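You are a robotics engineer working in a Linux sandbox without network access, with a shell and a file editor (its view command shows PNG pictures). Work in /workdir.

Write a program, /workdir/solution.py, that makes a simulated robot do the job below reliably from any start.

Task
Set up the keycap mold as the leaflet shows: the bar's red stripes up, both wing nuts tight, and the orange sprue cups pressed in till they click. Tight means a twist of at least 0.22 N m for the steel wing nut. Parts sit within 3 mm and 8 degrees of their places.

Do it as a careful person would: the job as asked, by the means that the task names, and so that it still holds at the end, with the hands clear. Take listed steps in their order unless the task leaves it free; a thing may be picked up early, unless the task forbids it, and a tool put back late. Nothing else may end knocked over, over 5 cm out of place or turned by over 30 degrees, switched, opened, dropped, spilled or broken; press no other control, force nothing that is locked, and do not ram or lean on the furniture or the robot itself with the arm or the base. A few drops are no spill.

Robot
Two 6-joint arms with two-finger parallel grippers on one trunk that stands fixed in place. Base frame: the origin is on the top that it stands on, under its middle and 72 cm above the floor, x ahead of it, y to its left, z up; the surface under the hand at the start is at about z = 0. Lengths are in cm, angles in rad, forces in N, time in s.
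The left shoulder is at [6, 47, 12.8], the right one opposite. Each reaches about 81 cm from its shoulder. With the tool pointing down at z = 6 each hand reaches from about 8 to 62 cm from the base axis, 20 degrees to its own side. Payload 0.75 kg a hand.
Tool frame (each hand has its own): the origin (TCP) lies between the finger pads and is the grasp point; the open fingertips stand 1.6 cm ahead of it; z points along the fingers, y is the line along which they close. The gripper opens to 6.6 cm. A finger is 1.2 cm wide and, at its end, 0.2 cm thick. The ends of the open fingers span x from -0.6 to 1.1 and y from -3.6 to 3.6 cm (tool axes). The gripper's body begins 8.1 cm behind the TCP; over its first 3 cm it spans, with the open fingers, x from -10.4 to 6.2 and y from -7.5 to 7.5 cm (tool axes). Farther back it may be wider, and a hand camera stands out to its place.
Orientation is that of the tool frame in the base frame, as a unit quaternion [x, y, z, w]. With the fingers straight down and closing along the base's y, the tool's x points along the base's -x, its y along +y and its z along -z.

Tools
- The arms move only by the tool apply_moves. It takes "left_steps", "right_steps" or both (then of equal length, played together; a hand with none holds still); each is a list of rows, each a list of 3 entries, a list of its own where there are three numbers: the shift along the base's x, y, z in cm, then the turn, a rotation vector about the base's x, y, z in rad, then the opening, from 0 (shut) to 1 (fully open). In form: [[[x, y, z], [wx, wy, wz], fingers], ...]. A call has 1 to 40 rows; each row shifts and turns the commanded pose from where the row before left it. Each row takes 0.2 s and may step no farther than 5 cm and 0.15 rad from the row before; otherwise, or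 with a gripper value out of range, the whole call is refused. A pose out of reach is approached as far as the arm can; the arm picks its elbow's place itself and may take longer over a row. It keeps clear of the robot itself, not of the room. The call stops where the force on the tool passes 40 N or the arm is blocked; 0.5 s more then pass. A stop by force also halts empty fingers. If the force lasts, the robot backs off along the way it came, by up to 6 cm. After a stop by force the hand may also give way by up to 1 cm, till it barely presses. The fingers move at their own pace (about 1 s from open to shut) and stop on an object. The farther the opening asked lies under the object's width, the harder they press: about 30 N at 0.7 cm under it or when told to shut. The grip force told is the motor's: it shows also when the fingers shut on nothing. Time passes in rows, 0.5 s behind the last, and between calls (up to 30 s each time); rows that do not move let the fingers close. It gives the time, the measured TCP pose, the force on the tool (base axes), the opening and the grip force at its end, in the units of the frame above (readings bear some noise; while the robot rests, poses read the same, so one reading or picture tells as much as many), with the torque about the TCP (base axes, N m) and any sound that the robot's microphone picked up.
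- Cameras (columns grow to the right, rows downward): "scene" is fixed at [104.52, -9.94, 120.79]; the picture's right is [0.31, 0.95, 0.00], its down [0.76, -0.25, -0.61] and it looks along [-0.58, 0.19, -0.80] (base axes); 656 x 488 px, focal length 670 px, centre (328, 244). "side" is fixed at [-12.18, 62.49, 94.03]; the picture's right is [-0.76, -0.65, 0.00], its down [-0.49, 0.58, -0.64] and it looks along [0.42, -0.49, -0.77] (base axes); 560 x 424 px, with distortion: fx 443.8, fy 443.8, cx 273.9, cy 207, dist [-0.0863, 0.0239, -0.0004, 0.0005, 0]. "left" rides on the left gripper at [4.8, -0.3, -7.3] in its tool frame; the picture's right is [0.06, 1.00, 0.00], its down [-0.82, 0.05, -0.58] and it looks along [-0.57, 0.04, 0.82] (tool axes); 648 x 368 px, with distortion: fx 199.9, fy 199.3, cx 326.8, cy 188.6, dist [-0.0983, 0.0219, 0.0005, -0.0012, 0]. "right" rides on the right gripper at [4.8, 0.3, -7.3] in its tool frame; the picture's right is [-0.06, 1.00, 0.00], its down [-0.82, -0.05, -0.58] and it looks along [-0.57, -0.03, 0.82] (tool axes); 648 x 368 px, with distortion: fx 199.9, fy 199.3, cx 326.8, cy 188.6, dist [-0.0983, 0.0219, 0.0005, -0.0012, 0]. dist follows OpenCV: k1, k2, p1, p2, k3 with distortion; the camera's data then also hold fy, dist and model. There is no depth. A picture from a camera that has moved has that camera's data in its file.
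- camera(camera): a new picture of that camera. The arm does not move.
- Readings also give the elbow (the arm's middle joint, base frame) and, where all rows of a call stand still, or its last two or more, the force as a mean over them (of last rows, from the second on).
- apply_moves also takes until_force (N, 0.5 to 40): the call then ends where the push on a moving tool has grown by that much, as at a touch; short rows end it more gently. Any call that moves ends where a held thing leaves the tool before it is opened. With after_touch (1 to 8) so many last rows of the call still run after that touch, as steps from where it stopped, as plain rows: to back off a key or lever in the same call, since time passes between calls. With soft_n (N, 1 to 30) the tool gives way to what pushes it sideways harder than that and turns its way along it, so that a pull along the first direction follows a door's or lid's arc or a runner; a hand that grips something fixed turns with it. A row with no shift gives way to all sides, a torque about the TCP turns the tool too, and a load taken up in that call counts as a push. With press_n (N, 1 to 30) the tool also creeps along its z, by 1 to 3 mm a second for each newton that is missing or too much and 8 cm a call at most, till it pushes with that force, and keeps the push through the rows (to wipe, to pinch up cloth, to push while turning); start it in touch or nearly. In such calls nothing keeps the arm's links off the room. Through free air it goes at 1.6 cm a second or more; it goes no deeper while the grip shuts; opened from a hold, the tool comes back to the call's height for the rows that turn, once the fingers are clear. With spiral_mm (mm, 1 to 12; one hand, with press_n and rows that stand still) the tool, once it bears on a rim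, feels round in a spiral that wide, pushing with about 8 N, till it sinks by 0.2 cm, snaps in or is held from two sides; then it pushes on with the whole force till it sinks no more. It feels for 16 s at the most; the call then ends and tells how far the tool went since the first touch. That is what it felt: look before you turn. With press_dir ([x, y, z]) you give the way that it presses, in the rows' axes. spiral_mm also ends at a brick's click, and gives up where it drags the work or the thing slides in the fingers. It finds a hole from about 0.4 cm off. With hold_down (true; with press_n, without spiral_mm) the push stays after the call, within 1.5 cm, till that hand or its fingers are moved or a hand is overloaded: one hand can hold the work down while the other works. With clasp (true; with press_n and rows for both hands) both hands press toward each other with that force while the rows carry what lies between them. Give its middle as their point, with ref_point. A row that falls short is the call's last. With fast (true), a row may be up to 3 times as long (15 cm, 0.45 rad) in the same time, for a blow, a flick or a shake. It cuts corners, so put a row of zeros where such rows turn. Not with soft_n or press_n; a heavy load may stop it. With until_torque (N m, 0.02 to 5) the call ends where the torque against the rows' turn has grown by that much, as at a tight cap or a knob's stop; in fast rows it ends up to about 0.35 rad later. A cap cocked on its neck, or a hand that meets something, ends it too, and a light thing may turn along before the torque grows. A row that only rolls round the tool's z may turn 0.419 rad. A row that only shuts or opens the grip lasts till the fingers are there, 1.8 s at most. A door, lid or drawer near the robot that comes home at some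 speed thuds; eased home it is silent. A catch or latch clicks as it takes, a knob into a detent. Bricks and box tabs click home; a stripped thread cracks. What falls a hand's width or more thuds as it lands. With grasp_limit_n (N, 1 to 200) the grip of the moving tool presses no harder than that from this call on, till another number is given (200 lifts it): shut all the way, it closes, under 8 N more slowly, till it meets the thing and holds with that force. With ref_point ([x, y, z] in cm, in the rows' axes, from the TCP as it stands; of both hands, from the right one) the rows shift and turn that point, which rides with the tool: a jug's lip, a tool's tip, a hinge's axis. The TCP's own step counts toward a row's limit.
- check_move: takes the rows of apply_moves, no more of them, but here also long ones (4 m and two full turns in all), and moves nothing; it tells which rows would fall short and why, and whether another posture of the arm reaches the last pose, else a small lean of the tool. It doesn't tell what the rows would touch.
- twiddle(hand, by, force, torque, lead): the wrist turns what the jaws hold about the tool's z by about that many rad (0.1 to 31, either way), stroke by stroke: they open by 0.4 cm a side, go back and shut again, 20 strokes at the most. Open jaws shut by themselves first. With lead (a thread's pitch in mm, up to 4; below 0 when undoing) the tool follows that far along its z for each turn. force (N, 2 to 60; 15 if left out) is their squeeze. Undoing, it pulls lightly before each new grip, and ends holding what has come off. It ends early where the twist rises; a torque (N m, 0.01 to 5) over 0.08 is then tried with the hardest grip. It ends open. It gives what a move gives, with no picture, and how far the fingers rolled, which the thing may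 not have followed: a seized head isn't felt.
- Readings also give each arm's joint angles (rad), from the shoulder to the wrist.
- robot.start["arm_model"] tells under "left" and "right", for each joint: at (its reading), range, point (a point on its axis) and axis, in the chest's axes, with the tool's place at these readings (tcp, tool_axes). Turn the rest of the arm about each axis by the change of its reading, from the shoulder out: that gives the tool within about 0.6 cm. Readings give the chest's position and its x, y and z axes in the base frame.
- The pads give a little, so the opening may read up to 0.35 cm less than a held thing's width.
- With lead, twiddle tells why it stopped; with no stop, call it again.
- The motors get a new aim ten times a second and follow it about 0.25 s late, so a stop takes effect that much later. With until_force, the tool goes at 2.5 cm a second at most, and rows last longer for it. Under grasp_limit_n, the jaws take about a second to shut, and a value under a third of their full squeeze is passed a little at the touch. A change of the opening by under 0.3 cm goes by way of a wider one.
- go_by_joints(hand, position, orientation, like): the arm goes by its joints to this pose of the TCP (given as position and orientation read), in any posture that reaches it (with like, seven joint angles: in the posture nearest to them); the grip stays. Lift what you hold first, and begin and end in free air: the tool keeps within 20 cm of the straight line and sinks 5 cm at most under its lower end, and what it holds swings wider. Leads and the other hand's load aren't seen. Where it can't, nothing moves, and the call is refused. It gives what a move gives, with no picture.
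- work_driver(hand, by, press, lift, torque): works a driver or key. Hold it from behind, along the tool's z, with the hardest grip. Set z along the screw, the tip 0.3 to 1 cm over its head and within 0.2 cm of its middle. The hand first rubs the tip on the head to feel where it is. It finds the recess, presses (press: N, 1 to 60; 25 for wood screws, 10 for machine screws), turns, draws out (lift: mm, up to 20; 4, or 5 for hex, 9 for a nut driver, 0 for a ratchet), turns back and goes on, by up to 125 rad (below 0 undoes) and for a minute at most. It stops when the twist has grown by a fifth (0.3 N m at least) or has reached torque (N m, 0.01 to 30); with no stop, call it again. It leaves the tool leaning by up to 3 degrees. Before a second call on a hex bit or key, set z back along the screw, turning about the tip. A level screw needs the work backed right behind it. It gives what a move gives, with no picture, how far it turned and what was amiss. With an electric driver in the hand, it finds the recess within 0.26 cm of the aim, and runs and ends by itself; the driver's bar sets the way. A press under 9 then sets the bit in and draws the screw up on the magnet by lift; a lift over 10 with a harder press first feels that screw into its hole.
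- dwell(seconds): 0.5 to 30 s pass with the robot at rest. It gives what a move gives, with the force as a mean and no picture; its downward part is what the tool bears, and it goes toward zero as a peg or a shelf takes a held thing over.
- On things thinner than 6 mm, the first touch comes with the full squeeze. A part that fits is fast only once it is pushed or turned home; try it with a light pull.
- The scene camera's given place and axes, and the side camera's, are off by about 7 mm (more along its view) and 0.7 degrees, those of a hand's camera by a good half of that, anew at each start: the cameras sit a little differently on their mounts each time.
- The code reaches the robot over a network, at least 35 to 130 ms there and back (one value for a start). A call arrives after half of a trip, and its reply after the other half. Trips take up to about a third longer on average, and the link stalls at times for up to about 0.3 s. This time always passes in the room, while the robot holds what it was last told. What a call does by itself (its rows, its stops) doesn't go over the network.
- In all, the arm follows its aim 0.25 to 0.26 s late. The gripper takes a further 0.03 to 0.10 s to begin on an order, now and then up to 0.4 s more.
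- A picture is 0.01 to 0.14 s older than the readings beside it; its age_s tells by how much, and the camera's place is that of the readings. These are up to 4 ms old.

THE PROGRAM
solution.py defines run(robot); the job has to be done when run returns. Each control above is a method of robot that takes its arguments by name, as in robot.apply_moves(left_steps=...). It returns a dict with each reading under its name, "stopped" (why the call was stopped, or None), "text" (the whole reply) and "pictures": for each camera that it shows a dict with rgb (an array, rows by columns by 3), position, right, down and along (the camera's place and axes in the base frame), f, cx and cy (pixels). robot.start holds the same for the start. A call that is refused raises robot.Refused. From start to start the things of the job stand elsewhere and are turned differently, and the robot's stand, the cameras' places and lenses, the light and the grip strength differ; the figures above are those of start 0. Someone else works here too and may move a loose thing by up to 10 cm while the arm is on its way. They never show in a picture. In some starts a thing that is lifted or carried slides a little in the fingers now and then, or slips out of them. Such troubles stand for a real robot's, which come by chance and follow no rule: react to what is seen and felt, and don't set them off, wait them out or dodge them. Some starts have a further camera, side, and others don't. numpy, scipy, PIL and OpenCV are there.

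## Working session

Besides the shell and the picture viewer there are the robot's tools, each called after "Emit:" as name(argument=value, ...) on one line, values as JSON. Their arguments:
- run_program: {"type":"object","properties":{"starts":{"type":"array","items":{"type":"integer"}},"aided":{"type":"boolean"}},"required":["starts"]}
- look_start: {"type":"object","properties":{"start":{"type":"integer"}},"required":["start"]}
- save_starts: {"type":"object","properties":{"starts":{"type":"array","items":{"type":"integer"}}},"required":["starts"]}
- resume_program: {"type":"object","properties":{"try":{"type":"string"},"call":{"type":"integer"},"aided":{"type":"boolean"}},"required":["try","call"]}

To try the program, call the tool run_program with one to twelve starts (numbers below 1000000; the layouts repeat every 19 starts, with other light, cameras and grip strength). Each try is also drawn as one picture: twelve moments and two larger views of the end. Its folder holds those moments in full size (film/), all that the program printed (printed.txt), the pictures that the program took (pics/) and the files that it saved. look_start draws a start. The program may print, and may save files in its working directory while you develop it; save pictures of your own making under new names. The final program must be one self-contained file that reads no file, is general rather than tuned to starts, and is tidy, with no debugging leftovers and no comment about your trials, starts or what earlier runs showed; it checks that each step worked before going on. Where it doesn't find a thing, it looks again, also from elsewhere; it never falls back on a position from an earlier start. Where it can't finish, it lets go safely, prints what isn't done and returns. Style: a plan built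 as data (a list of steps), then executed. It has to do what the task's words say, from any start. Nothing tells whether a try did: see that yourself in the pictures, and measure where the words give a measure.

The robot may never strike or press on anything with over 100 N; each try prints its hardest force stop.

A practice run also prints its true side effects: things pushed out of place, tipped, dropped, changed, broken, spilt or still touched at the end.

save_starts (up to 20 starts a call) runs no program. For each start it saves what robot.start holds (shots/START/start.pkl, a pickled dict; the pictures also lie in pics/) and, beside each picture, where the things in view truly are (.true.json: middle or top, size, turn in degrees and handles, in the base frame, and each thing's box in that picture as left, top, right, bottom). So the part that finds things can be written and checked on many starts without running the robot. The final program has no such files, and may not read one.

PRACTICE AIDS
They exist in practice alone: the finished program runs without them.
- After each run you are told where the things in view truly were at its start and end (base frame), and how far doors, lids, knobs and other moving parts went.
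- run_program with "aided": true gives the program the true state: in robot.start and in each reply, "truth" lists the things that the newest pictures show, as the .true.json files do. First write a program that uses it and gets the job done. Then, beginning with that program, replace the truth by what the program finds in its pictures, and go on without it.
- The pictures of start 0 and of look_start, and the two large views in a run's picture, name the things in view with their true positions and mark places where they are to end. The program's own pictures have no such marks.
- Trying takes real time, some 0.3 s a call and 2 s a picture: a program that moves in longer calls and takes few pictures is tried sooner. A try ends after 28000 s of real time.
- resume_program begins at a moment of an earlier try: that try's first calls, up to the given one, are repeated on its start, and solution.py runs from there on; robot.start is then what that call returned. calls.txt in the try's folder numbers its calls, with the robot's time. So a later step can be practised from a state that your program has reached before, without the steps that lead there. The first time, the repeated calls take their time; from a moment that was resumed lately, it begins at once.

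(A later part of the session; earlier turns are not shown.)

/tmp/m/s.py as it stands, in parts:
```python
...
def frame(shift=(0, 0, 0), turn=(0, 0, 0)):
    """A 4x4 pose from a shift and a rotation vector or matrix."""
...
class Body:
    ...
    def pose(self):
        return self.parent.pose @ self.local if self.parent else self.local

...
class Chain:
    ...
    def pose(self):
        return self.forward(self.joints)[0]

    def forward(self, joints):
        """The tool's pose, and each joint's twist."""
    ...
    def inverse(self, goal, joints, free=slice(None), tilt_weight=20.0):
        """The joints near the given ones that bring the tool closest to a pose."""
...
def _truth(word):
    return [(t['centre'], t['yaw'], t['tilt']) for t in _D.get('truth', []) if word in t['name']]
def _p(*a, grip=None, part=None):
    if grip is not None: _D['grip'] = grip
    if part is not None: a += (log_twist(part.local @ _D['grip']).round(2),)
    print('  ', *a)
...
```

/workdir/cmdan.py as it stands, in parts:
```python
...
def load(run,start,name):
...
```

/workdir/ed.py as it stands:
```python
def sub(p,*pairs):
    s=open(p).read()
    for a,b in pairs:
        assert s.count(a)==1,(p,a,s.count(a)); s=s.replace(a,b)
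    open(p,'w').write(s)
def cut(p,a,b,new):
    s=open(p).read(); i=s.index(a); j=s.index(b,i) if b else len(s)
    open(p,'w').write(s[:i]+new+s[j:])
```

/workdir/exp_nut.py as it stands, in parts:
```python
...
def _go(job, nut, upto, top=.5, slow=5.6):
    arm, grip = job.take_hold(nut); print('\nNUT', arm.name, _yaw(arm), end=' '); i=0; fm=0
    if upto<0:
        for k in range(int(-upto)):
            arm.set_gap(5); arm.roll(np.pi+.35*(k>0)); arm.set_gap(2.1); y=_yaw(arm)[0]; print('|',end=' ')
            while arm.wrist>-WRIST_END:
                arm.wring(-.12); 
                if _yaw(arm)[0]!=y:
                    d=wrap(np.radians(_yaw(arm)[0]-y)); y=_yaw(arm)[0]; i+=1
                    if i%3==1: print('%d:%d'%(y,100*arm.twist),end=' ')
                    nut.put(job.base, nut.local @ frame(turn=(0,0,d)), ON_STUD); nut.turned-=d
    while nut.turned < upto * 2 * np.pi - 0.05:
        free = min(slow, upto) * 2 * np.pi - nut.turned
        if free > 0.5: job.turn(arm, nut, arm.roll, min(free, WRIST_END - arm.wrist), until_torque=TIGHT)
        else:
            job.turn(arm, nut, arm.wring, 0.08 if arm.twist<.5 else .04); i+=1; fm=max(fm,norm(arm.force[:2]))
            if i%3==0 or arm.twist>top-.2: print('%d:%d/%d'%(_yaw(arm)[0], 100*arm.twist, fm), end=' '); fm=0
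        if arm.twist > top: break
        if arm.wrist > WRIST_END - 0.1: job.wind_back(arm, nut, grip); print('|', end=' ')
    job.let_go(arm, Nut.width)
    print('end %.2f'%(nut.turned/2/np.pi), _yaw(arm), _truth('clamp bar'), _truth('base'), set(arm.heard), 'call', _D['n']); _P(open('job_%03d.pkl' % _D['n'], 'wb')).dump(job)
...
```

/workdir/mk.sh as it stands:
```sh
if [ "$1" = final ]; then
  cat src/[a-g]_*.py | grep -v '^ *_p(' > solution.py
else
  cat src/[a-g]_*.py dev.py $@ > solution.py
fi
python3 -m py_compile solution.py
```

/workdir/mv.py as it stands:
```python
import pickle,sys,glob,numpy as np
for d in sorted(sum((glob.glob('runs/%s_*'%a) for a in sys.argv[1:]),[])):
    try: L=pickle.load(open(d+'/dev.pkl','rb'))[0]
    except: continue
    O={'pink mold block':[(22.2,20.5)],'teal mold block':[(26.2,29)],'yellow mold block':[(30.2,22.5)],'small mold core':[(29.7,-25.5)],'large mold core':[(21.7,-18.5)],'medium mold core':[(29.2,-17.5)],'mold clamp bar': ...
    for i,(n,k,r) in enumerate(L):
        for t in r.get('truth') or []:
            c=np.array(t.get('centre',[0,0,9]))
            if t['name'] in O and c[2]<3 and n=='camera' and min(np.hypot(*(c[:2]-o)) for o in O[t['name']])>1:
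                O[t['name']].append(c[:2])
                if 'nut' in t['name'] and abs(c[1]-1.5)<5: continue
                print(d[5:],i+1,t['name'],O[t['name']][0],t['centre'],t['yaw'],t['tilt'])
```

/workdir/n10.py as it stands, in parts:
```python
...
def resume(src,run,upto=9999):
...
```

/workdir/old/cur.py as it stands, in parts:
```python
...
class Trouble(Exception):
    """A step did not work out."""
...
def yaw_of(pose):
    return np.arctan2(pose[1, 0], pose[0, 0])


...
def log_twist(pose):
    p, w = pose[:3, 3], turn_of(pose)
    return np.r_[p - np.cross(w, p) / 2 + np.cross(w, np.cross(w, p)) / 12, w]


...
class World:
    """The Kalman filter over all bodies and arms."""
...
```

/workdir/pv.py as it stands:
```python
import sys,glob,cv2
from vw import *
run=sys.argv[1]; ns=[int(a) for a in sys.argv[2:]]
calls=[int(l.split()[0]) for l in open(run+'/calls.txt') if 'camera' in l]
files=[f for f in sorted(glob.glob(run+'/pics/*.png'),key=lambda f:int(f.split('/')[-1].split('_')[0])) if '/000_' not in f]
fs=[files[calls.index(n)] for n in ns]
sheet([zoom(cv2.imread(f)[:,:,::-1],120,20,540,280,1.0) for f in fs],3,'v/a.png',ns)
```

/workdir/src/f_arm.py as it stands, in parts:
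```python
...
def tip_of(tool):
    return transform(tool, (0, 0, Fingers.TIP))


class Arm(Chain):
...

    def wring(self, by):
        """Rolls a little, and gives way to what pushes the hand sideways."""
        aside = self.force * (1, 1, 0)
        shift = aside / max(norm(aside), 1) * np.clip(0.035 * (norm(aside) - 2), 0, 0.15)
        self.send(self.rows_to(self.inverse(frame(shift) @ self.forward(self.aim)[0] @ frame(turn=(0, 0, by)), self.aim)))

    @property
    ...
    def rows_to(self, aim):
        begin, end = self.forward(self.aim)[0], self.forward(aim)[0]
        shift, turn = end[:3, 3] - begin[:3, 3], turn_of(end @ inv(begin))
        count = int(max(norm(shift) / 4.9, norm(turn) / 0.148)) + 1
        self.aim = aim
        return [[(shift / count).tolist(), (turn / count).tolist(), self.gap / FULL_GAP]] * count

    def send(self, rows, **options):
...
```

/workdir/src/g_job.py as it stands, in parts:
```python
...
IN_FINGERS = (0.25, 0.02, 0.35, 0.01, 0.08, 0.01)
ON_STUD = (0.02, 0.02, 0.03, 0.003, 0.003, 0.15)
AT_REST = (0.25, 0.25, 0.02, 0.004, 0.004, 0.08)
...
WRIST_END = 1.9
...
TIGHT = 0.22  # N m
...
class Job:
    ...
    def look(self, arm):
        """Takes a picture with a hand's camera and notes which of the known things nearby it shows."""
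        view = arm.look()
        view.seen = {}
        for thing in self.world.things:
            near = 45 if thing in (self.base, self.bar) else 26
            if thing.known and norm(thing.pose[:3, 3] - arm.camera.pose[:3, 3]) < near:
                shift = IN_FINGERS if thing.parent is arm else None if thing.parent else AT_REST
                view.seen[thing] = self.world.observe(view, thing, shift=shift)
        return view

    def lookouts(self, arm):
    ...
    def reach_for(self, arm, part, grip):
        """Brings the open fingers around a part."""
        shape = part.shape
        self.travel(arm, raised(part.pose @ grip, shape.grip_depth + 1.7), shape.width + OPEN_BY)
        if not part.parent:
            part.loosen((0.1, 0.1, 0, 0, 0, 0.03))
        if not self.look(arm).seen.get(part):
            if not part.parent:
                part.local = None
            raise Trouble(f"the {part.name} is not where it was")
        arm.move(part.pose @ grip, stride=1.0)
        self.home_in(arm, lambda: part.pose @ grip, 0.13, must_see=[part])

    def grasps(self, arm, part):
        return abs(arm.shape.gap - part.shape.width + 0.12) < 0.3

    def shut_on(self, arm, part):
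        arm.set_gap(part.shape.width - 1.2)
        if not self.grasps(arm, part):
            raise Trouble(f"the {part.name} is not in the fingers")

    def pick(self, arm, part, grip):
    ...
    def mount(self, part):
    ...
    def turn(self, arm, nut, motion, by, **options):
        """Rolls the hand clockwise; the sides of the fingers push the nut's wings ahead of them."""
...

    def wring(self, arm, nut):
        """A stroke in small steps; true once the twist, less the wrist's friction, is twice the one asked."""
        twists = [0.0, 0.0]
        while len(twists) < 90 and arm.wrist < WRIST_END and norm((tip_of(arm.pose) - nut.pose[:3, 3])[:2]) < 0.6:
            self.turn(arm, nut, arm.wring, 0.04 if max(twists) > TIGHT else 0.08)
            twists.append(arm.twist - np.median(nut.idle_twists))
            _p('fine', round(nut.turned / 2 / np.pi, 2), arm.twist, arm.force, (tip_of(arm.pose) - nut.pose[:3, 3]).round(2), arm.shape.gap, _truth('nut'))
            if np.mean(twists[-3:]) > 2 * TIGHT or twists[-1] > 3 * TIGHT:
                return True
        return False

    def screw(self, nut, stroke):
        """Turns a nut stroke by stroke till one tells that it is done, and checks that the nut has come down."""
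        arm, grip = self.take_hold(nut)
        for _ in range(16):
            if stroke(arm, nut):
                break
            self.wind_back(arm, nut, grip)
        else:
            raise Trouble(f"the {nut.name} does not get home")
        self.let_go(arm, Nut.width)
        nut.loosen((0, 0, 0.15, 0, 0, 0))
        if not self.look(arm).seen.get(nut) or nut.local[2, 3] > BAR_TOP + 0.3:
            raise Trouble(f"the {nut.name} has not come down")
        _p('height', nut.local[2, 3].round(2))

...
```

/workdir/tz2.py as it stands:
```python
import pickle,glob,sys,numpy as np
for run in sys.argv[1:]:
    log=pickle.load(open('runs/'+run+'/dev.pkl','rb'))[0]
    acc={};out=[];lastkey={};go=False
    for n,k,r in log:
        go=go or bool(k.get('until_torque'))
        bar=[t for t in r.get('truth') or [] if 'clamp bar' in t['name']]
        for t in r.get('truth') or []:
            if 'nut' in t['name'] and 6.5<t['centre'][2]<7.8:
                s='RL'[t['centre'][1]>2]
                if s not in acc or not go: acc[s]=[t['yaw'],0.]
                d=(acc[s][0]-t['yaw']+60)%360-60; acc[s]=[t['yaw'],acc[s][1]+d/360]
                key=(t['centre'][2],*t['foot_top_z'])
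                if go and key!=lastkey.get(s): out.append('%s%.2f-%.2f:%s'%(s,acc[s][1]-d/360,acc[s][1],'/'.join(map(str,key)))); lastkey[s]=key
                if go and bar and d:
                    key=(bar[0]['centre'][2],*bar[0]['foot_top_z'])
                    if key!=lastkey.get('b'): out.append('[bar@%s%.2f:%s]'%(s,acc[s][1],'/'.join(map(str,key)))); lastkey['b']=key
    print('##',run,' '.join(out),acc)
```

```bash
cd /workdir && python3 tz2.py 027_start36 027_start37 027_start38 027_start39 027_start40 027_start41 028_start36 026_start36 | sed 's/[LR][0-3]\.[0-9]*-[0-4]\.[0-9]*:7.[2-6][^ ]* //g; s/[LR]4[^ ]* //g' | cut -c1-900
```

```text
## 027_start36 [bar@R0.53:5.7/5.3/6.1] R5.02-5.52:7.1/6.1/8.0 L5.47-5.53:7.1/6.1/8.0 L5.98-5.99:7.0/6.1/8.0 R5.58-5.59:7.0/6.1/8.0 {'R': [-155.0, 5.930555555555559], 'L': [123.0, 6.2805555555555665]}
## 027_start37 [bar@R0.55:5.7/5.3/6.1] R5.02-5.51:7.1/6.1/8.0 L5.47-5.55:7.1/6.1/8.0 R5.56-5.58:7.0/6.1/8.0 [bar@R6.01:5.7/5.2/6.1] [bar@R6.03:5.7/5.2/6.2] R6.06-6.08:7.0/6.0/8.0 R6.10-6.11:7.0/6.0/7.9 L5.55-5.55:7.1/6.1/8.1 L5.55-5.56:7.1/6.1/8.0 R6.20-6.20:7.0/6.0/8.0 [bar@L5.63:5.7/5.2/6.1] {'R': [107.0, 6.202777777777793], 'L': [-22.0, 5.688888888888892]}
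## 027_start38 [bar@R0.53:5.7/5.3/6.1] R5.03-5.53:7.1/6.1/8.0 L5.48-5.55:7.1/6.1/8.0 R5.56-5.58:7.0/6.1/8.0 [bar@R6.03:5.7/5.2/6.1] [bar@R6.05:5.7/5.2/6.2] R6.06-6.07:7.0/6.0/8.0 R6.11-6.12:7.0/6.0/7.9 L5.55-5.55:7.1/6.1/8.1 L5.55-5.56:7.1/6.1/8.0 R6.21-6.21:7.0/6.0/8.0 [bar@L5.63:5.7/5.2/6.1] {'R': [105.0, 6.208333333333344], 'L': [-25.0, 5.694444444444447]}
## 027_start39 [bar@R0.51:5.7/5.3/6.1] R5.01-5.51:7.1/6.1/8.0 L5.46-5.52:7.1/6.1/8.0 L5.99-6.01:7.0/6.1/8.0 R5.58-5.59:7.0/6.1/8.0 {'R': [-164.0, 5.955555555555563], 'L': [126.0, 6.272222222222234]}
## 027_start40 [bar@R0.50:5.7/5.3/6.1] R5.00-5.51:7.1/6.1/8.0 L5.48-5.53:7.1/6.1/8.0 L5.99-5.99:7.0/6.1/8.0 R5.58-5.59:7.0/6.1/8.0 {'R': [-145.0, 5.902777777777785], 'L': [123.0, 6.283333333333345]}
## 027_start41 [bar@R0.50:5.7/5.3/6.1] R5.01-5.50:7.1/6.1/8.0 L5.47-5.54:7.1/6.1/8.0 R5.56-5.57:7.0/6.1/8.0 [bar@R5.98:5.7/5.3/6.2] [bar@R6.01:5.7/5.2/6.2] R6.06-6.07:7.0/6.0/8.0 R6.10-6.11:7.0/6.0/7.9 L5.54-5.54:7.1/6.1/8.1 L5.56-5.57:7.1/6.1/8.0 R6.22-6.22:7.0/6.0/8.0 [bar@L5.64:5.7/5.2/6.1] {'R': [100.0, 6.219444444444455], 'L': [-23.0, 5.688888888888892]}
## 028_start36 [bar@R0.51:5.7/5.3/6.1] R5.03-5.53:7.1/6.1/8.0 R5.56-5.57:7.0/6.1/8.0 [bar@R5.83:5.7/5.3/6.2] L0.15-0.16:7.1/6.2/8.1 L0.65-0.67:7.1/6.1/8.1 L0.68-0.69:7.1/6.1/8.0 [bar@L0.74:5.7/5.3/6.1] L1.16-1.16:7.0/6.1/8.0 {'L': [-135.0, 1.1583333333333312], 'R': [-78.0, 5.716666666666672]}
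## 026_start36 L0.00-0.26:7.1/6.1/8.0 [bar@L0.26:5.7/5.3/6.1] R0.00-0.00:7.1/6.1/8.0 R0.36-0.38:7.0/6.1/8.0 R0.87-0.88:7.0/6.0/8.0 [bar@R0.89:5.7/5.2/6.1] [bar@L0.38:5.7/5.3/6.1] {'L': [-88.0, 0.4333333333333331], 'R': [115.0, 0.9805555555555541]}
```

```bash
cd /workdir && python3 - <<'E'
from ed import *
sub('exp_nut.py',("                arm.wring(-.12); \n","                try: arm.wring(-.12)\n                except Trouble: print('X',end='')\n"))
E
cat > exp2.py <<'E'
_N='028_start36/job_265'
_ORDER=lambda r,l: [(r,-2),(l,6.5,.8,5),(l,-1),(l,6.5,.8,5)]
E
sh mk.sh exp_nut.py exp2.py; sed -n '527,531p' runs/028_start36/calls.txt | cut -c1-150; wc -l runs/028_start36/calls.txt; grep -B6 -A3 'left the tool' runs/027_start36/printed.txt runs/027_start40/printed.txt | cut -c1-220
```

```text
527 598.5 s apply_moves
528 599.9 s apply_moves
529 601.4 s apply_moves
530 604.0 s apply_moves
531 609.6 s apply_moves
563 runs/028_start36/calls.txt
runs/027_start36/printed.txt-   miss [-0.1   0.02 -0.01] [0.  0.  0.6]
runs/027_start36/printed.txt-   fine 6.28 0.04 [ 0.   0.3 -0.1] [ 0.22 -0.06  0.52] 2.0 [([27.2, 12.7, 7.0], 124.0, 0), ([27.2, -9.7, 7.0], -155.0, 0)]
runs/027_start36/printed.txt-   fine 6.28 0.04 [0.3 0.1 0.6] [0.16 0.02 0.53] 2.0 [([27.2, 12.7, 7.0], 124.0, 0), ([27.2, -9.7, 7.0], -155.0, 0)]
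runs/027_start36/printed.txt-   fine 6.28 0.03 [-0.9  0.5  0.3] [ 0.06 -0.07  0.54] 2.0 [([27.2, 12.7, 7.0], 124.0, 0), ([27.2, -9.7, 7.0], -155.0, 0)]
runs/027_start36/printed.txt-   fine 6.28 0.05 [-1.  -1.4 -0.7] [ 0.02 -0.1   0.53] 2.02 [([27.2, 12.7, 7.0], 124.0, 0), ([27.2, -9.7, 7.0], -155.0, 0)]
runs/027_start36/printed.txt-   fine 6.29 0.28 [-1.2 -0.3 -0.6] [-0.07 -0.13  0.52] 2.05 [([27.2, 12.7, 7.0], 124.0, 0), ([27.2, -9.7, 7.0], -155.0, 0)]
runs/027_start36/printed.txt:   >> 526 apply_moves {'stopped': 'stopped in row 1 (left hand): the held thing left the tool; the commanded pose is now the measured one'}
runs/027_start36/printed.txt:Trying to tighten the wing nut 2: stopped in row 1 (left hand): the held thing left the tool; the commanded pose is now the measured one
runs/027_start36/printed.txt-   [532 t629] look l base:100 bar:100 winu2:77
runs/027_start36/printed.txt-   [534 t631] look l base:100 bar:95 winu2:79
runs/027_start36/printed.txt-   miss [-0.06  0.06 -0.08] [-0.   0.   0.4]
--
runs/027_start40/printed.txt-   fine 5.76 0.3 [ 1.2 -0.7 -0.2] [0.15 0.06 0.73] 2.07 [([27.2, -9.7, 7.0], -87.0, 0), ([27.2, 12.7, 7.0], 124.0, 0)]
runs/027_start40/printed.txt-   fine 5.76 0.31 [ 0.4 -0.6 -0.5] [0.17 0.05 0.73] 2.07 [([27.2, -9.7, 7.0], -89.0, 0), ([27.2, 12.7, 7.0], 124.0, 0)]
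runs/027_start40/printed.txt-   fine 5.77 0.31 [-0.7 -0.7  0.5] [0.17 0.   0.75] 2.07 [([27.2, -9.7, 7.0], -92.0, 0), ([27.2, 12.7, 7.0], 124.0, 0)]
runs/027_start40/printed.txt-   fine 5.78 0.3 [ 0.2 -0.8  0.4] [ 0.17 -0.01  0.75] 2.11 [([27.2, -9.7, 7.0], -94.0, 0), ([27.2, 12.7, 7.0], 124.0, 0)]
runs/027_start40/printed.txt-   fine 5.78 0.34 [ 0.6 -1.1  0.5] [ 0.17 -0.01  0.76] 2.11 [([27.2, -9.7, 7.0], -96.0, 0), ([27.2, 12.7, 7.0], 124.0, 0)]
runs/027_start40/printed.txt-   fine 5.79 0.33 [ 1.3 -0.6 -0.6] [ 0.17 -0.02  0.76] 2.11 [([27.2, -9.7, 7.0], -98.0, 0), ([27.2, 12.7, 7.0], 124.0, 0)]
runs/027_start40/printed.txt:   >> 508 apply_moves {'stopped': 'stopped in row 1 (right hand): the held thing left the tool; the commanded pose is now the measured one'}
runs/027_start40/printed.txt:Trying to tighten the wing nut 1: stopped in row 1 (right hand): the held thing left the tool; the commanded pose is now the measured one
runs/027_start40/printed.txt-   [514 t606] look r base:95 bar:100 spcu3:100 winu1:50
runs/027_start40/printed.txt-   [516 t608] look r bar:98 spcu3:98 winu1:67
runs/027_start40/printed.txt-   miss [-0.08 -0.1  -0.1 ] [-0.3  0.1 -0.1]
```

Emit:
resume_program(try="028_start36", call=529, aided=true)

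```text
start 36: the program ran to its end; ended at 782 s after 191 calls; force stops 0; side effects: none; picture: runs/029_start36/film.png
truly, at the start (base frame, cm): pink mold block middle [22.2, 20.5, 2.0], turned -86.0 degrees; small mold core middle [29.7, -25.5, 1.7], turned -93.0 degrees; teal mold block middle [26.2, 29.0, 2.0], turned -89.0 degrees; large mold core middle [21.7, -18.5, 1.7], turned -89.0 degrees; yellow mold block middle [30.2, 22.5, 2.0], turned -87.0 degrees; medium mold core middle [29.2, -17.5, 1.7], turned -91.0 degrees; mold clamp bar middle [18.7, 1.5, 2.3], turned -90.0 degrees; steel wing nut middle [38.2, 24.5, 1.9], turned -90.0 degrees; steel wing nut middle [38.2, 31.5, 1.9], turned -90.0 degrees; sprue cup middle [38.2, -22.5, 2.0], turned -90.0 degrees; sprue cup middle [38.2, -27.8, 2.0], turned -90.0 degrees; sprue cup middle [38.2, -33.1, 2.0], turned -90.0 degrees; mold clamp base middle [27.2, 1.5, 4.3], turned -90.0 degrees; keycap mold board middle [30.7, 1.5, 1.0], turned -90.0 degrees; keycap mold leaflet middle [58.2, 43.5, 13.3], turned -90.0 degrees; yellow tray middle [27.2, -50.5, 1.5], turned -90.0 degrees
truly, at the end (base frame, cm): pink mold block middle [27.2, 7.5, 3.2], turned -90.0 degrees; small mold core middle [27.2, 7.5, 4.5], turned -90.0 degrees; teal mold block middle [27.2, 1.5, 3.2], turned -90.0 degrees; large mold core middle [27.1, 1.5, 4.5], turned -90.0 degrees; yellow mold block middle [27.2, -4.5, 3.2], turned -90.0 degrees; medium mold core middle [27.2, -4.5, 4.5], turned -90.0 degrees; mold clamp bar middle [27.2, 1.5, 5.7], turned -90.0 degrees; steel wing nut middle [27.2, 12.7, 7.0], turned -135.0 degrees; steel wing nut middle [27.2, -9.7, 7.1], turned 121.0 degrees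; sprue cup middle [38.2, -22.5, 2.0], turned -90.0 degrees; sprue cup middle [38.2, -27.8, 2.0], turned -90.0 degrees; sprue cup middle [38.2, -33.1, 2.0], turned -90.0 degrees; mold clamp base middle [27.2, 1.5, 4.3], turned -90.0 degrees; keycap mold board middle [30.7, 1.5, 1.0], turned -90.0 degrees; yellow tray middle [27.2, -50.5, 1.5], turned -90.0 degrees; orange sock middle [47.6, -62.6, 0.4], its own corners (two of the hem, then the upper outer ends) [[40.8, -75.5, 0.5], [53.8, -64.8, 0.5], [50.3, -47.6, 0.6], [44.8, -49.1, 0.7]], the middle of its top edge [46.5, -65.2, 0.1], 100% lying open

NUT right (179, 7.0) | -176:-130 -155:-98 -133:-71 -111:-39 -86:-12 X-72:-10 | -57:-2 -41:-5 -21:-5 -3:-5 17:-7 38:-8 58:-11 80:-6 100:-7 121:-8 end 5.18 (121, 7.1) [([27.2, 1.5, 5.7], -90.0, 0)] [([27.2, 1.5, 4.3], -90.0, 0)] set() call 74

NUT left (-135, 7.0) -135:0/1 -135:35/2 -136:117/3 end 6.02 (-135, 7.0) [([27.2, 1.5, 5.7], -90.0, 0)] [([27.2, 1.5, 4.3], -90.0, 0)] set() call 91

NUT left (-135, 7.0) | -132:-5 -112:-7 -91:-8 -71:-4 -51:-7 -30:-8 -9:-8 14:-6 end 5.61 (15, 7.1) [([27.2, 1.5, 5.7], -90.0, 0)] [([27.2, 1.5, 4.3], -90.0, 0)] set() call 132

NUT left (15, 7.1) 15:5/0 5:5/2 -7:6/1 -21:4/1 -35:8/1 -49:7/1 -62:6/1 -76:9/1 -90:6/1 -104:5/2 -118:6/3 | -122:1/1 -127:10/1 -135:10/3 -136:113/2 end 6.02 (-135, 7.0) [([27.2, 1.5, 5.7], -90.0, 0)] [([27.2, 1.5, 4.3], -90.0, 0)] set() call 191
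real 385
```

```bash
cd /workdir && cat > tq4.py <<'E'
import pickle,sys,numpy as np
log=pickle.load(open('runs/'+sys.argv[1]+'/dev.pkl','rb'))[0]
for i,(n,k,r) in list(enumerate(log))[int(sys.argv[2])-1:int(sys.argv[3])]:
    if n!='apply_moves': continue
    h='left' if 'left_steps' in k else 'right'
    tr=[int(t['yaw']) for t in r.get('truth') or [] if 'nut' in t['name'] and (t['centre'][1]>0)==(h=='left')]
    print('%d%s:%s:%d(g%.2f)'%(i+1,h[0],tr[0] if tr else '',100*r[h+'_moment'][2],r[h+'_grip_width']),end=' ')
print()
E
python3 tq4.py 029_start36 100 116; python3 tq4.py 029_start36 14 45; python3 tq4.py 028_start36 112 135; python3 tq4.py 026_start36 168 180; python3 - <<'E'
import pickle
log=pickle.load(open('/workdir/runs/029_start36/dev.pkl','rb'))[0]
print(log[88][2]['text'][:1500])
E
```

```text
100l:-135:-2(g2.05) 101l:-135:-1(g2.05) 102l:-135:-2(g2.05) 103l:-135:-5(g2.05) 104l:-135:-5(g2.05) 105l:-135:-4(g2.05) 106l:-135:-2(g2.05) 107l:-135:-5(g2.05) 108l:-135:-6(g2.05) 109l:-132:-5(g2.08) 110l:-125:-8(g2.08) 111l:-119:-8(g2.08) 112l:-112:-7(g2.08) 113l:-106:-6(g2.08) 114l:-98:-7(g2.08) 115l:-91:-8(g2.08) 116l:-85:-9(g2.08) 
14r:179:-1(g2.08) 15r:179:-1(g2.08) 16r:179:-6(g2.08) 17r:179:0(g2.08) 18r:179:-2(g2.08) 19r:179:-5(g2.08) 20r:179:-5(g2.08) 21r:179:-28(g2.19) 22r:179:-63(g2.43) 23r:-176:-130(g2.43) 24r:-169:-115(g2.43) 25r:-162:-109(g2.46) 26r:-155:-98(g2.46) 27r:-148:-91(g2.46) 28r:-140:-82(g2.46) 29r:-133:-71(g2.46) 30r:-126:-57(g2.46) 31r:-119:-49(g2.46) 32r:-111:-39(g2.46) 33r:-104:-33(g2.46) 34r:-97:-25(g2.43) 35r:-86:-12(g2.24) 36r:-83:1(g2.11) 37r:-79:-10(g2.13) 38r:-72:-10(g2.13) 39r:-66:-5(g2.16) 40r:-59:-5(g2.16) 41r:-59:5(g5.05) 42r:-59:1(g5.05) 43r:-59:-3(g2.05) 44r:-59:-1(g2.05) 45r:-57:-2(g2.05) 
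112r:-145:12(g2.08) 113r:-147:21(g2.08) 114r:-151:18(g2.11) 115r:-155:25(g2.11) 116r:-159:31(g2.11) 117r:-164:35(g2.11) 118r:-168:37(g2.11) 119r:-172:44(g2.11) 120r:-177:38(g2.13) 121r:-177:2(g5.02) 122r:-177:1(g5.02) 124r:-177:-2(g5.02) 126r:-177:-2(g2.02) 127r:-177:2(g2.02) 128r:-177:1(g2.02) 129r:-177:3(g2.02) 130r:-177:2(g2.02) 131r:-177:3(g2.05) 132r:-178:28(g2.13) 133r:179:55(g2.16) 134r:179:0(g4.97) 135r:179:0(g4.97) 
168r:102:3(g2.19) 169r:102:-4(g2.19) 170r:102:-3(g2.19) 171r:102:-5(g2.19) 172r:102:-3(g2.19) 173r:102:-2(g2.19) 174r:102:-2(g2.21) 175r:102:-8(g2.24) 176r:102:-91(g2.43) 177r:108:-117(g2.43) 178r:115:-110(g2.43) 179r:115:1(g5.05) 180r:115:-1(g5.05) 
t: 691.4
left_position: [27.52, 12.87, 8.45]
left_orientation: [0.042, 0.999, -0.003, 0.002]
left_contact_force: [-0.3, -3.0, 0.9]
left_moment: [0.04, -0.08, 1.17]
left_grip_width: 2.24
left_grip_force: 13.6
left_joint angles: [1.009, 0.236, 0.0, 1.752, 0.0, 1.148, 0.923]
left_elbow: [12.79, 36.2, 40.6]
right_position: [23.47, -34.78, 16.17]
right_orientation: [-0.01, 1.0, 0.011, -0.015]
right_contact_force: [0.6, 0.1, -0.5]
right_moment: [-0.01, -0.03, 0.02]
right_grip_width: 5.0
right_grip_force: 0.0
right_joint angles: [0.578, -0.452, 0.0, 2.234, 0.037, 1.374, 0.55]
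right_elbow: [-0.51, -51.22, 42.4]
left joints allow a turn about the tool's z of: [3.84, -2.094]
chest position: [0.02, -0.01, 12.8]
chest axes: [[1.0, 0.0, 0.0], [0.0, 1.0, 0.0], [0.0, 0.0, 1.0]]
```

```bash
cd /workdir && python3 - <<'E'
from ed import *
sub('src/f_arm.py',('def wring(self, by):','def wring(self, by, **options):'),
('''        self.send(self.rows_to(self.inverse(frame(shift) @ self.forward(self.aim)[0] @ frame(turn=(0, 0, by)), self.aim)))
''','''        goal = frame(shift) @ self.forward(self.aim)[0] @ frame(turn=(0, 0, by))
        self.send(self.rows_to(self.inverse(goal, self.aim)), **options)
'''))
cut('src/g_job.py','    def wring(self','    def screw(self','''    def wring(self, arm, nut):
        """A stroke in small steps; true once the twist, less the wrist's friction, stays at twice the one asked."""
        twists = [0.0]
        for _ in range(100):
            step = 0.06 if twists[-1] < TIGHT else 0.04 if twists[-1] < 2 * TIGHT else 0.005
            self.turn(arm, nut, arm.wring, step, until_torque=6 * TIGHT)
            twists.append(arm.twist - np.median(nut.idle_twists))
            _p('fine', round(nut.turned / 2 / np.pi, 2), arm.twist, arm.force, (tip_of(arm.pose) - nut.pose[:3, 3]).round(2), arm.shape.gap, _truth('nut'))
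            if min(twists[-3:]) > 2 * TIGHT:
                return True
            if arm.reply["stopped"] or arm.wrist > WRIST_END or norm(tip_of(arm.pose)[:2] - nut.pose[:2, 3]) > 0.5:
                break
        return False

''')
E
grep -B8 -A6 'not where it was' runs/027_start41/printed.txt | cut -c1-200; grep -h -o 'winu[12]:[0-9/!]*' runs/027_start*/printed.txt | cut -d: -f2 | sort -n | uniq -c | awk '{printf "%s×%s ",$2,$1}'
```

```text
   down [ 0.062 -0.006 -0.014  0.001  0.     0.002] [-1.1, 1.1, 7.4]
   [137 t176] look l base:100 bar:94
   left [ 0.078  0.012 -0.024  0.007  0.001  0.003] -0.01
== STEP put in the wing nut 1 call 137
   [139 t180] look l base:100 bar:100
   spot 4 [18.374  1.507]
   pick wing nut 1 left 0.0
   [141 t185] look l base:95 bar:100 winu1:43! winu2:81
Trying to put in the wing nut 1: the wing nut 1 is not where it was
   [145 t191] look l base:100 bar:100
   [147 t194] look r base:100 bar:100
   [149 t197] look l base:100 bar:97 winu2:77
   [152 t204] look l base:98 bar:100
   spot 4 [18.338 -2.497]
   pick wing nut 1 left 0.0
35!×1 37!×1 40!×1 43!×1 44!×1 48×2 50×1 52×1 54×2 55×4 56×4 57×5 58×1 59×3 60×10 61×11 62×12 63×15 64×17 65×21 66×39 67×27 68×24 69×20 70×35 71×37 72×39 73×46 74×31 75×44 76×37 77×32 78×24 79×20 80×27 81×26 82×14 83×14 84×7 85×8 86×3 87×6 88×4 89×3 90×2 91×2 92×2 93×3 
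```

```bash
cd /workdir && grep -h 'winu[12]:[0-9]*\(/[0-9]*\)\?!\|winu[12]:\(4[0-9]\|5[0-4]\)' runs/027_start*/printed.txt | cut -c1-120; python3 mv.py 027 | cut -c1-200; cp runs/027_start41/ov_141.jpg v/a.jpg; python3 -c "
import cv2; cv2.imwrite('/workdir/v/a.png',cv2.imread('/workdir/v/a.jpg')[100:560,300:1000])"; grep -h -B3 -A3 'not where' runs/015_start{28,33}/printed.txt | cut -c1-200
```

```text
   [345 t455] look l base:100 bar:100 winu2:48
   [274 t348] look r bar:100 winu1:52
   [514 t606] look r base:95 bar:100 spcu3:100 winu1:50
   [625 t725] look r base:100 bar:95 spcu1:81 spcu2:86 spcu3:92 winu1:73 winu2:48
   [10 t15] look l base:95 yebl:100 tebl:100 winu1:44!
   [30 t41] look l base:96 bar:100 pibl:96 yebl:93 winu1:40!
   [32 t43] look l base:94 bar:100 pibl:100 yebl:100 winu1:35!
   [51 t70] look l base:94 bar:100 pibl:87 winu1:37!
   [141 t185] look l base:95 bar:100 winu1:43! winu2:81
   [545 t671] look r base:100 bar:95 spcu2:70 spcu3:80 winu2:54
   [550 t676] look r base:100 bar:93 spcu2:82 spcu3:78 winu2:54
027_start38 14 teal mold block (26.2, 29) [17.7, 34.3, 2.0] -79.0 0
Trying to put in the yellow block: the yellow block is not where it was
Trying to tighten the wing nut 1: the wing nut 1 is not where it was
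The mold is set up.
--
Trying to put in the clamp bar: stopped in row 8 (left hand): the held thing left the tool; the commanded pose is now the measured one
Trying to tighten the wing nut 1: the wing nut 1 is not where it was
The mold is set up.
```

View /workdir/v/a.png

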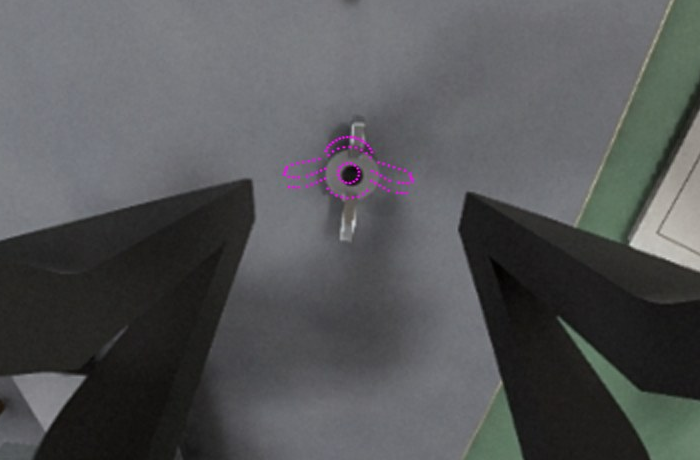

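```bash
cd /workdir && cat rep.py mv.py; cat n10.py | head -40
```

```text
"""Replays a run offline with given source; hook(job, arm, n) is called before each look."""
import pickle, json, glob, cv2, numpy as np, types, sys, io, contextlib
class End(Exception): pass
class Replay:
    Refused=RuntimeError
    def __init__(s, run):
        s.log=pickle.load(open(run+'/dev.pkl','rb'))[0]; s.n=0
        s.files=iter([f for f in sorted(glob.glob(run+'/pics/*.png'),key=lambda f:int(f.split('/')[-1].split('_')[0])) if '/000_' not in f])
        import os
        s.start=pickle.load(open(run+'/start.pkl' if os.path.exists(run+'/start.pkl') else 'shots/%s/start.pkl'%run.split('start')[-1],'rb'))
    def __getattr__(s,name):
        if name.startswith('__'): raise AttributeError(name)
        def call(**k):
            if s.n>=len(s.log): raise End()
            n,kk,r=s.log[s.n]; s.n+=1
            if n!=name: raise End('diverged at %d'%s.n)
            r=dict(r)
            if n=='camera':
                f=next(s.files); d=json.load(open(f[:-3]+'json')); d['rgb']=cv2.imread(f)[:,:,::-1]; r['pictures']={k['camera']:d}; s.file=f
            return r
        return call
def module(path,name='sol'):
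    m=sys.modules[name]=types.ModuleType(name); m._truth=lambda w:0
    exec(compile(open(path).read(),path,'exec'),m.__dict__); return m
def picture(f):
    d=json.load(open(f[:-3]+'json')); d['rgb']=cv2.imread(f)[:,:,::-1]; return d
if __name__=='__main__':
    m=module(sys.argv[1])
    for run in sys.argv[2:]:
        r=Replay(run); out={}
        look=m.Arm.look
        def l2(s):
            v=look(s); rb=[a.robot for a in s.world.members if hasattr(a,'robot')]
            for a in s.world.members:
                if hasattr(a,'robot'): a.robot=None
            out[r.n]=(r.file,pickle.dumps((s.world,s)))
            for a in s.world.members:
                if hasattr(a,'robot'): a.robot=r
            return v
        m.Arm.look=l2
        try:
            with contextlib.redirect_stdout(io.StringIO()): m.run(r)
        except Exception as e: print(run,repr(e),r.n)
        m.Arm.look=look
        pickle.dump(out,open(run+'/looks.pkl','wb'))
import pickle,sys,glob,numpy as np
for d in sorted(sum((glob.glob('runs/%s_*'%a) for a in sys.argv[1:]),[])):
    try: L=pickle.load(open(d+'/dev.pkl','rb'))[0]
    except: continue
    O={'pink mold block':[(22.2,20.5)],'teal mold block':[(26.2,29)],'yellow mold block':[(30.2,22.5)],'small mold core':[(29.7,-25.5)],'large mold core':[(21.7,-18.5)],'medium mold core':[(29.2,-17.5)],'mold clamp bar':[(18.7,1.5)],'steel wing nut':[(38.2,24.5),(38.2,31.5)],'sprue cup':[(38.2,-22.5),(38.2,-27.8),(38.2,-33.1)]}
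    for i,(n,k,r) in enumerate(L):
        for t in r.get('truth') or []:
            c=np.array(t.get('centre',[0,0,9]))
            if t['name'] in O and c[2]<3 and n=='camera' and min(np.hypot(*(c[:2]-o)) for o in O[t['name']])>1:
                O[t['name']].append(c[:2])
                if 'nut' in t['name'] and abs(c[1]-1.5)<5: continue
                print(d[5:],i+1,t['name'],O[t['name']][0],t['centre'],t['yaw'],t['tilt'])
from rep import *; from vw import *
import sys
np.set_printoptions(precision=2,suppress=True,linewidth=200)
def resume(src,run,upto=9999):
    m=module(src); m._p=lambda *a,**k:0; m._D={'n':0}
    f=[f for f in sorted(glob.glob(run+'/job*')) if int(f[-7:-4])<=upto][-1]; n=int(f[-7:-4])
    r=Replay(run)
    for i in range(n):
        if r.log[i][0]=='camera': next(r.files)
    r.n=n
    u=pickle.Unpickler(open(f,'rb')); u.persistent_load=lambda k:r
    return m,r,u.load()
if __name__=='__main__':
    m,r,j=resume('old/s014.py','runs/014_start12',425); from sol import *
    fp=m.find_part; ims=[]
    def fp2(v,p):
        t=TopView(v,.9+1.54); print(r.n,v.camera.name,[(b,round(t.bare(b,4),2)) for b,_ in t.blobs('orange',.5,40)],t.mask('orange').sum()/25)
        for pose,spread in part_guesses(v,p):
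            p.put(None,pose,spread); f=p.world.fit(v,p); print('   ',pose[:2,3],f.support,f.count,f.surprise)
        p.local=None
        if 'right' in v.camera.name: ims.append(np.clip(v.rgb,0,255).astype('uint8')[:260])
        if len(ims)==4: sheet(ims,2,'v/a.png'); sys.exit()
        return fp(v,p)
    m.find_part=fp2
    j.execute(('x',j.mount,j.cups[1]))
```

```bash
cd /workdir && python3 - <<'E'
from ed import *
sub('src/g_job.py',('''                shift = IN_FINGERS if thing.parent is arm else None if thing.parent else AT_REST
''','''                shift = IN_FINGERS if thing.parent is arm else None if thing.parent else AT_REST
                if thing in self.nuts and thing.parent is not arm:
                    shift = (shift or ON_STUD)[:5] + (0.7,)
'''),
('''        if not self.look(arm).seen.get(part):
            if not part.parent:
''','''        if not self.look(arm).seen.get(part) or abs(yaw_of(part.pose @ grip @ inv(arm.pose))) > 0.4:
            if not part.parent:
'''),
('''        if not self.grasps(arm, part):
            raise Trouble(f"the {part.name} is not in''','''        if not self.grasps(arm, part):
            part.local = None
            raise Trouble(f"the {part.name} is not in'''))
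E
cat src/[a-g]_*.py > old/cur.py
cat > n11.py <<'E'
from n10 import *
m,r,j=resume('old/cur.py','runs/027_start41',137); from sol import *
fit=World.fit
def f2(s,v,b):
    f=fit(s,v,b)
    if 'nut' in b.name: print(r.n,b.name,f.support,f.count,f.surprise,m.log_twist(inv(f.guess)@f.pose))
    return f
from numpy.linalg import inv
World.fit=f2
try: j.mount(j.nuts[0])
except Exception as e: print(repr(e))
E
python3 n11.py; python3 pv.py runs/014_start12 $(grep camera runs/014_start12/calls.txt | awk '$1>419{print $1}' | head -6); python3 - <<'E'
import pickle
log=pickle.load(open('/workdir/runs/014_start12/dev.pkl','rb'))[0]
print([t for t in log[425][2]['truth'] if 'cup' in t['name']])
E
python3 mv.py 005 008 009 013 014 016 027
```

```text
141 wing nut 1 0.43137254901960786 102 0.45685650065334565 [ 0.07  0.09  0.01  0.   -0.    0.02]
141 wing nut 1 0.2911392405063291 79 3.148031778775433 [ 0.44 -0.37 -0.02  0.   -0.   -1.79]
141 wing nut 2 0.6363636363636364 22 0.7047719053297488 [ 0.03  0.01 -0.01  0.    0.   -0.  ]
141 wing nut 2 0.8571428571428571 21 0.1757398826998144 [-0.02  0.03  0.   -0.    0.   -0.05]
Trouble('the wing nut 1 is not where it was')
[{'name': 'sprue cup', 'centre': [27.3, 7.5, 6.5], 'size': [2.3, 2.3, 2.2], 'yaw': -72.0, 'tilt': 0, 'foot_top_z': [5.4, 7.6]}, {'name': 'sprue cup', 'centre': [29.6, -22.7, 2.0], 'size': [2.3, 2.3, 2.2], 'yaw': -155.0, 'tilt': 180, 'foot_top_z': [0.9, 3.1]}, {'name': 'sprue cup', 'centre': [38.2, -33.1, 2.0], 'size': [2.3, 2.3, 2.2], 'yaw': -90.0, 'tilt': 0, 'foot_top_z': [0.9, 3.1]}]
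005_start0 14 teal mold block (26.2, 29) [31.7, 29.7, 2.0] -83.0 0
005_start5 68 small mold core (29.7, -25.5) [22.9, -27.6, 1.7] -97.0 0
008_start5 62 small mold core (29.7, -25.5) [22.9, -24.8, 1.7] -93.0 0
008_start6 76 small mold core (29.7, -25.5) [26.8, -30.3, 1.7] -96.0 0
008_start6 211 steel wing nut (38.2, 24.5) [25.7, 20.0, 1.6] -164.0 124
009_start5 38 yellow mold block (30.2, 22.5) [34.7, 15.3, 2.0] -79.0 0
013_start14 66 small mold core (29.7, -25.5) [21.6, -27.4, 1.7] -91.0 0
013_start15 139 steel wing nut (38.2, 24.5) [31.1, 31.9, 1.9] -85.0 0
014_start12 398 sprue cup (38.2, -22.5) [29.6, -22.7, 2.0] -155.0 180
014_start21 82 large mold core (21.7, -18.5) [16.9, -22.5, 1.7] -104.0 0
014_start22 47 pink mold block (22.2, 20.5) [22.6, 25.8, 2.0] -79.0 0
014_start25 88 large mold core (21.7, -18.5) [17.6, -23.6, 1.7] -94.0 0
014_start26 154 steel wing nut (38.2, 24.5) [32.0, 31.8, 1.9] -85.0 0
014_start9 60 small mold core (29.7, -25.5) [22.4, -23.7, 1.7] -95.0 0
016_start28 14 teal mold block (26.2, 29) [31.6, 32.4, 2.0] -89.0 0
027_start38 14 teal mold block (26.2, 29) [17.7, 34.3, 2.0] -79.0 0
```

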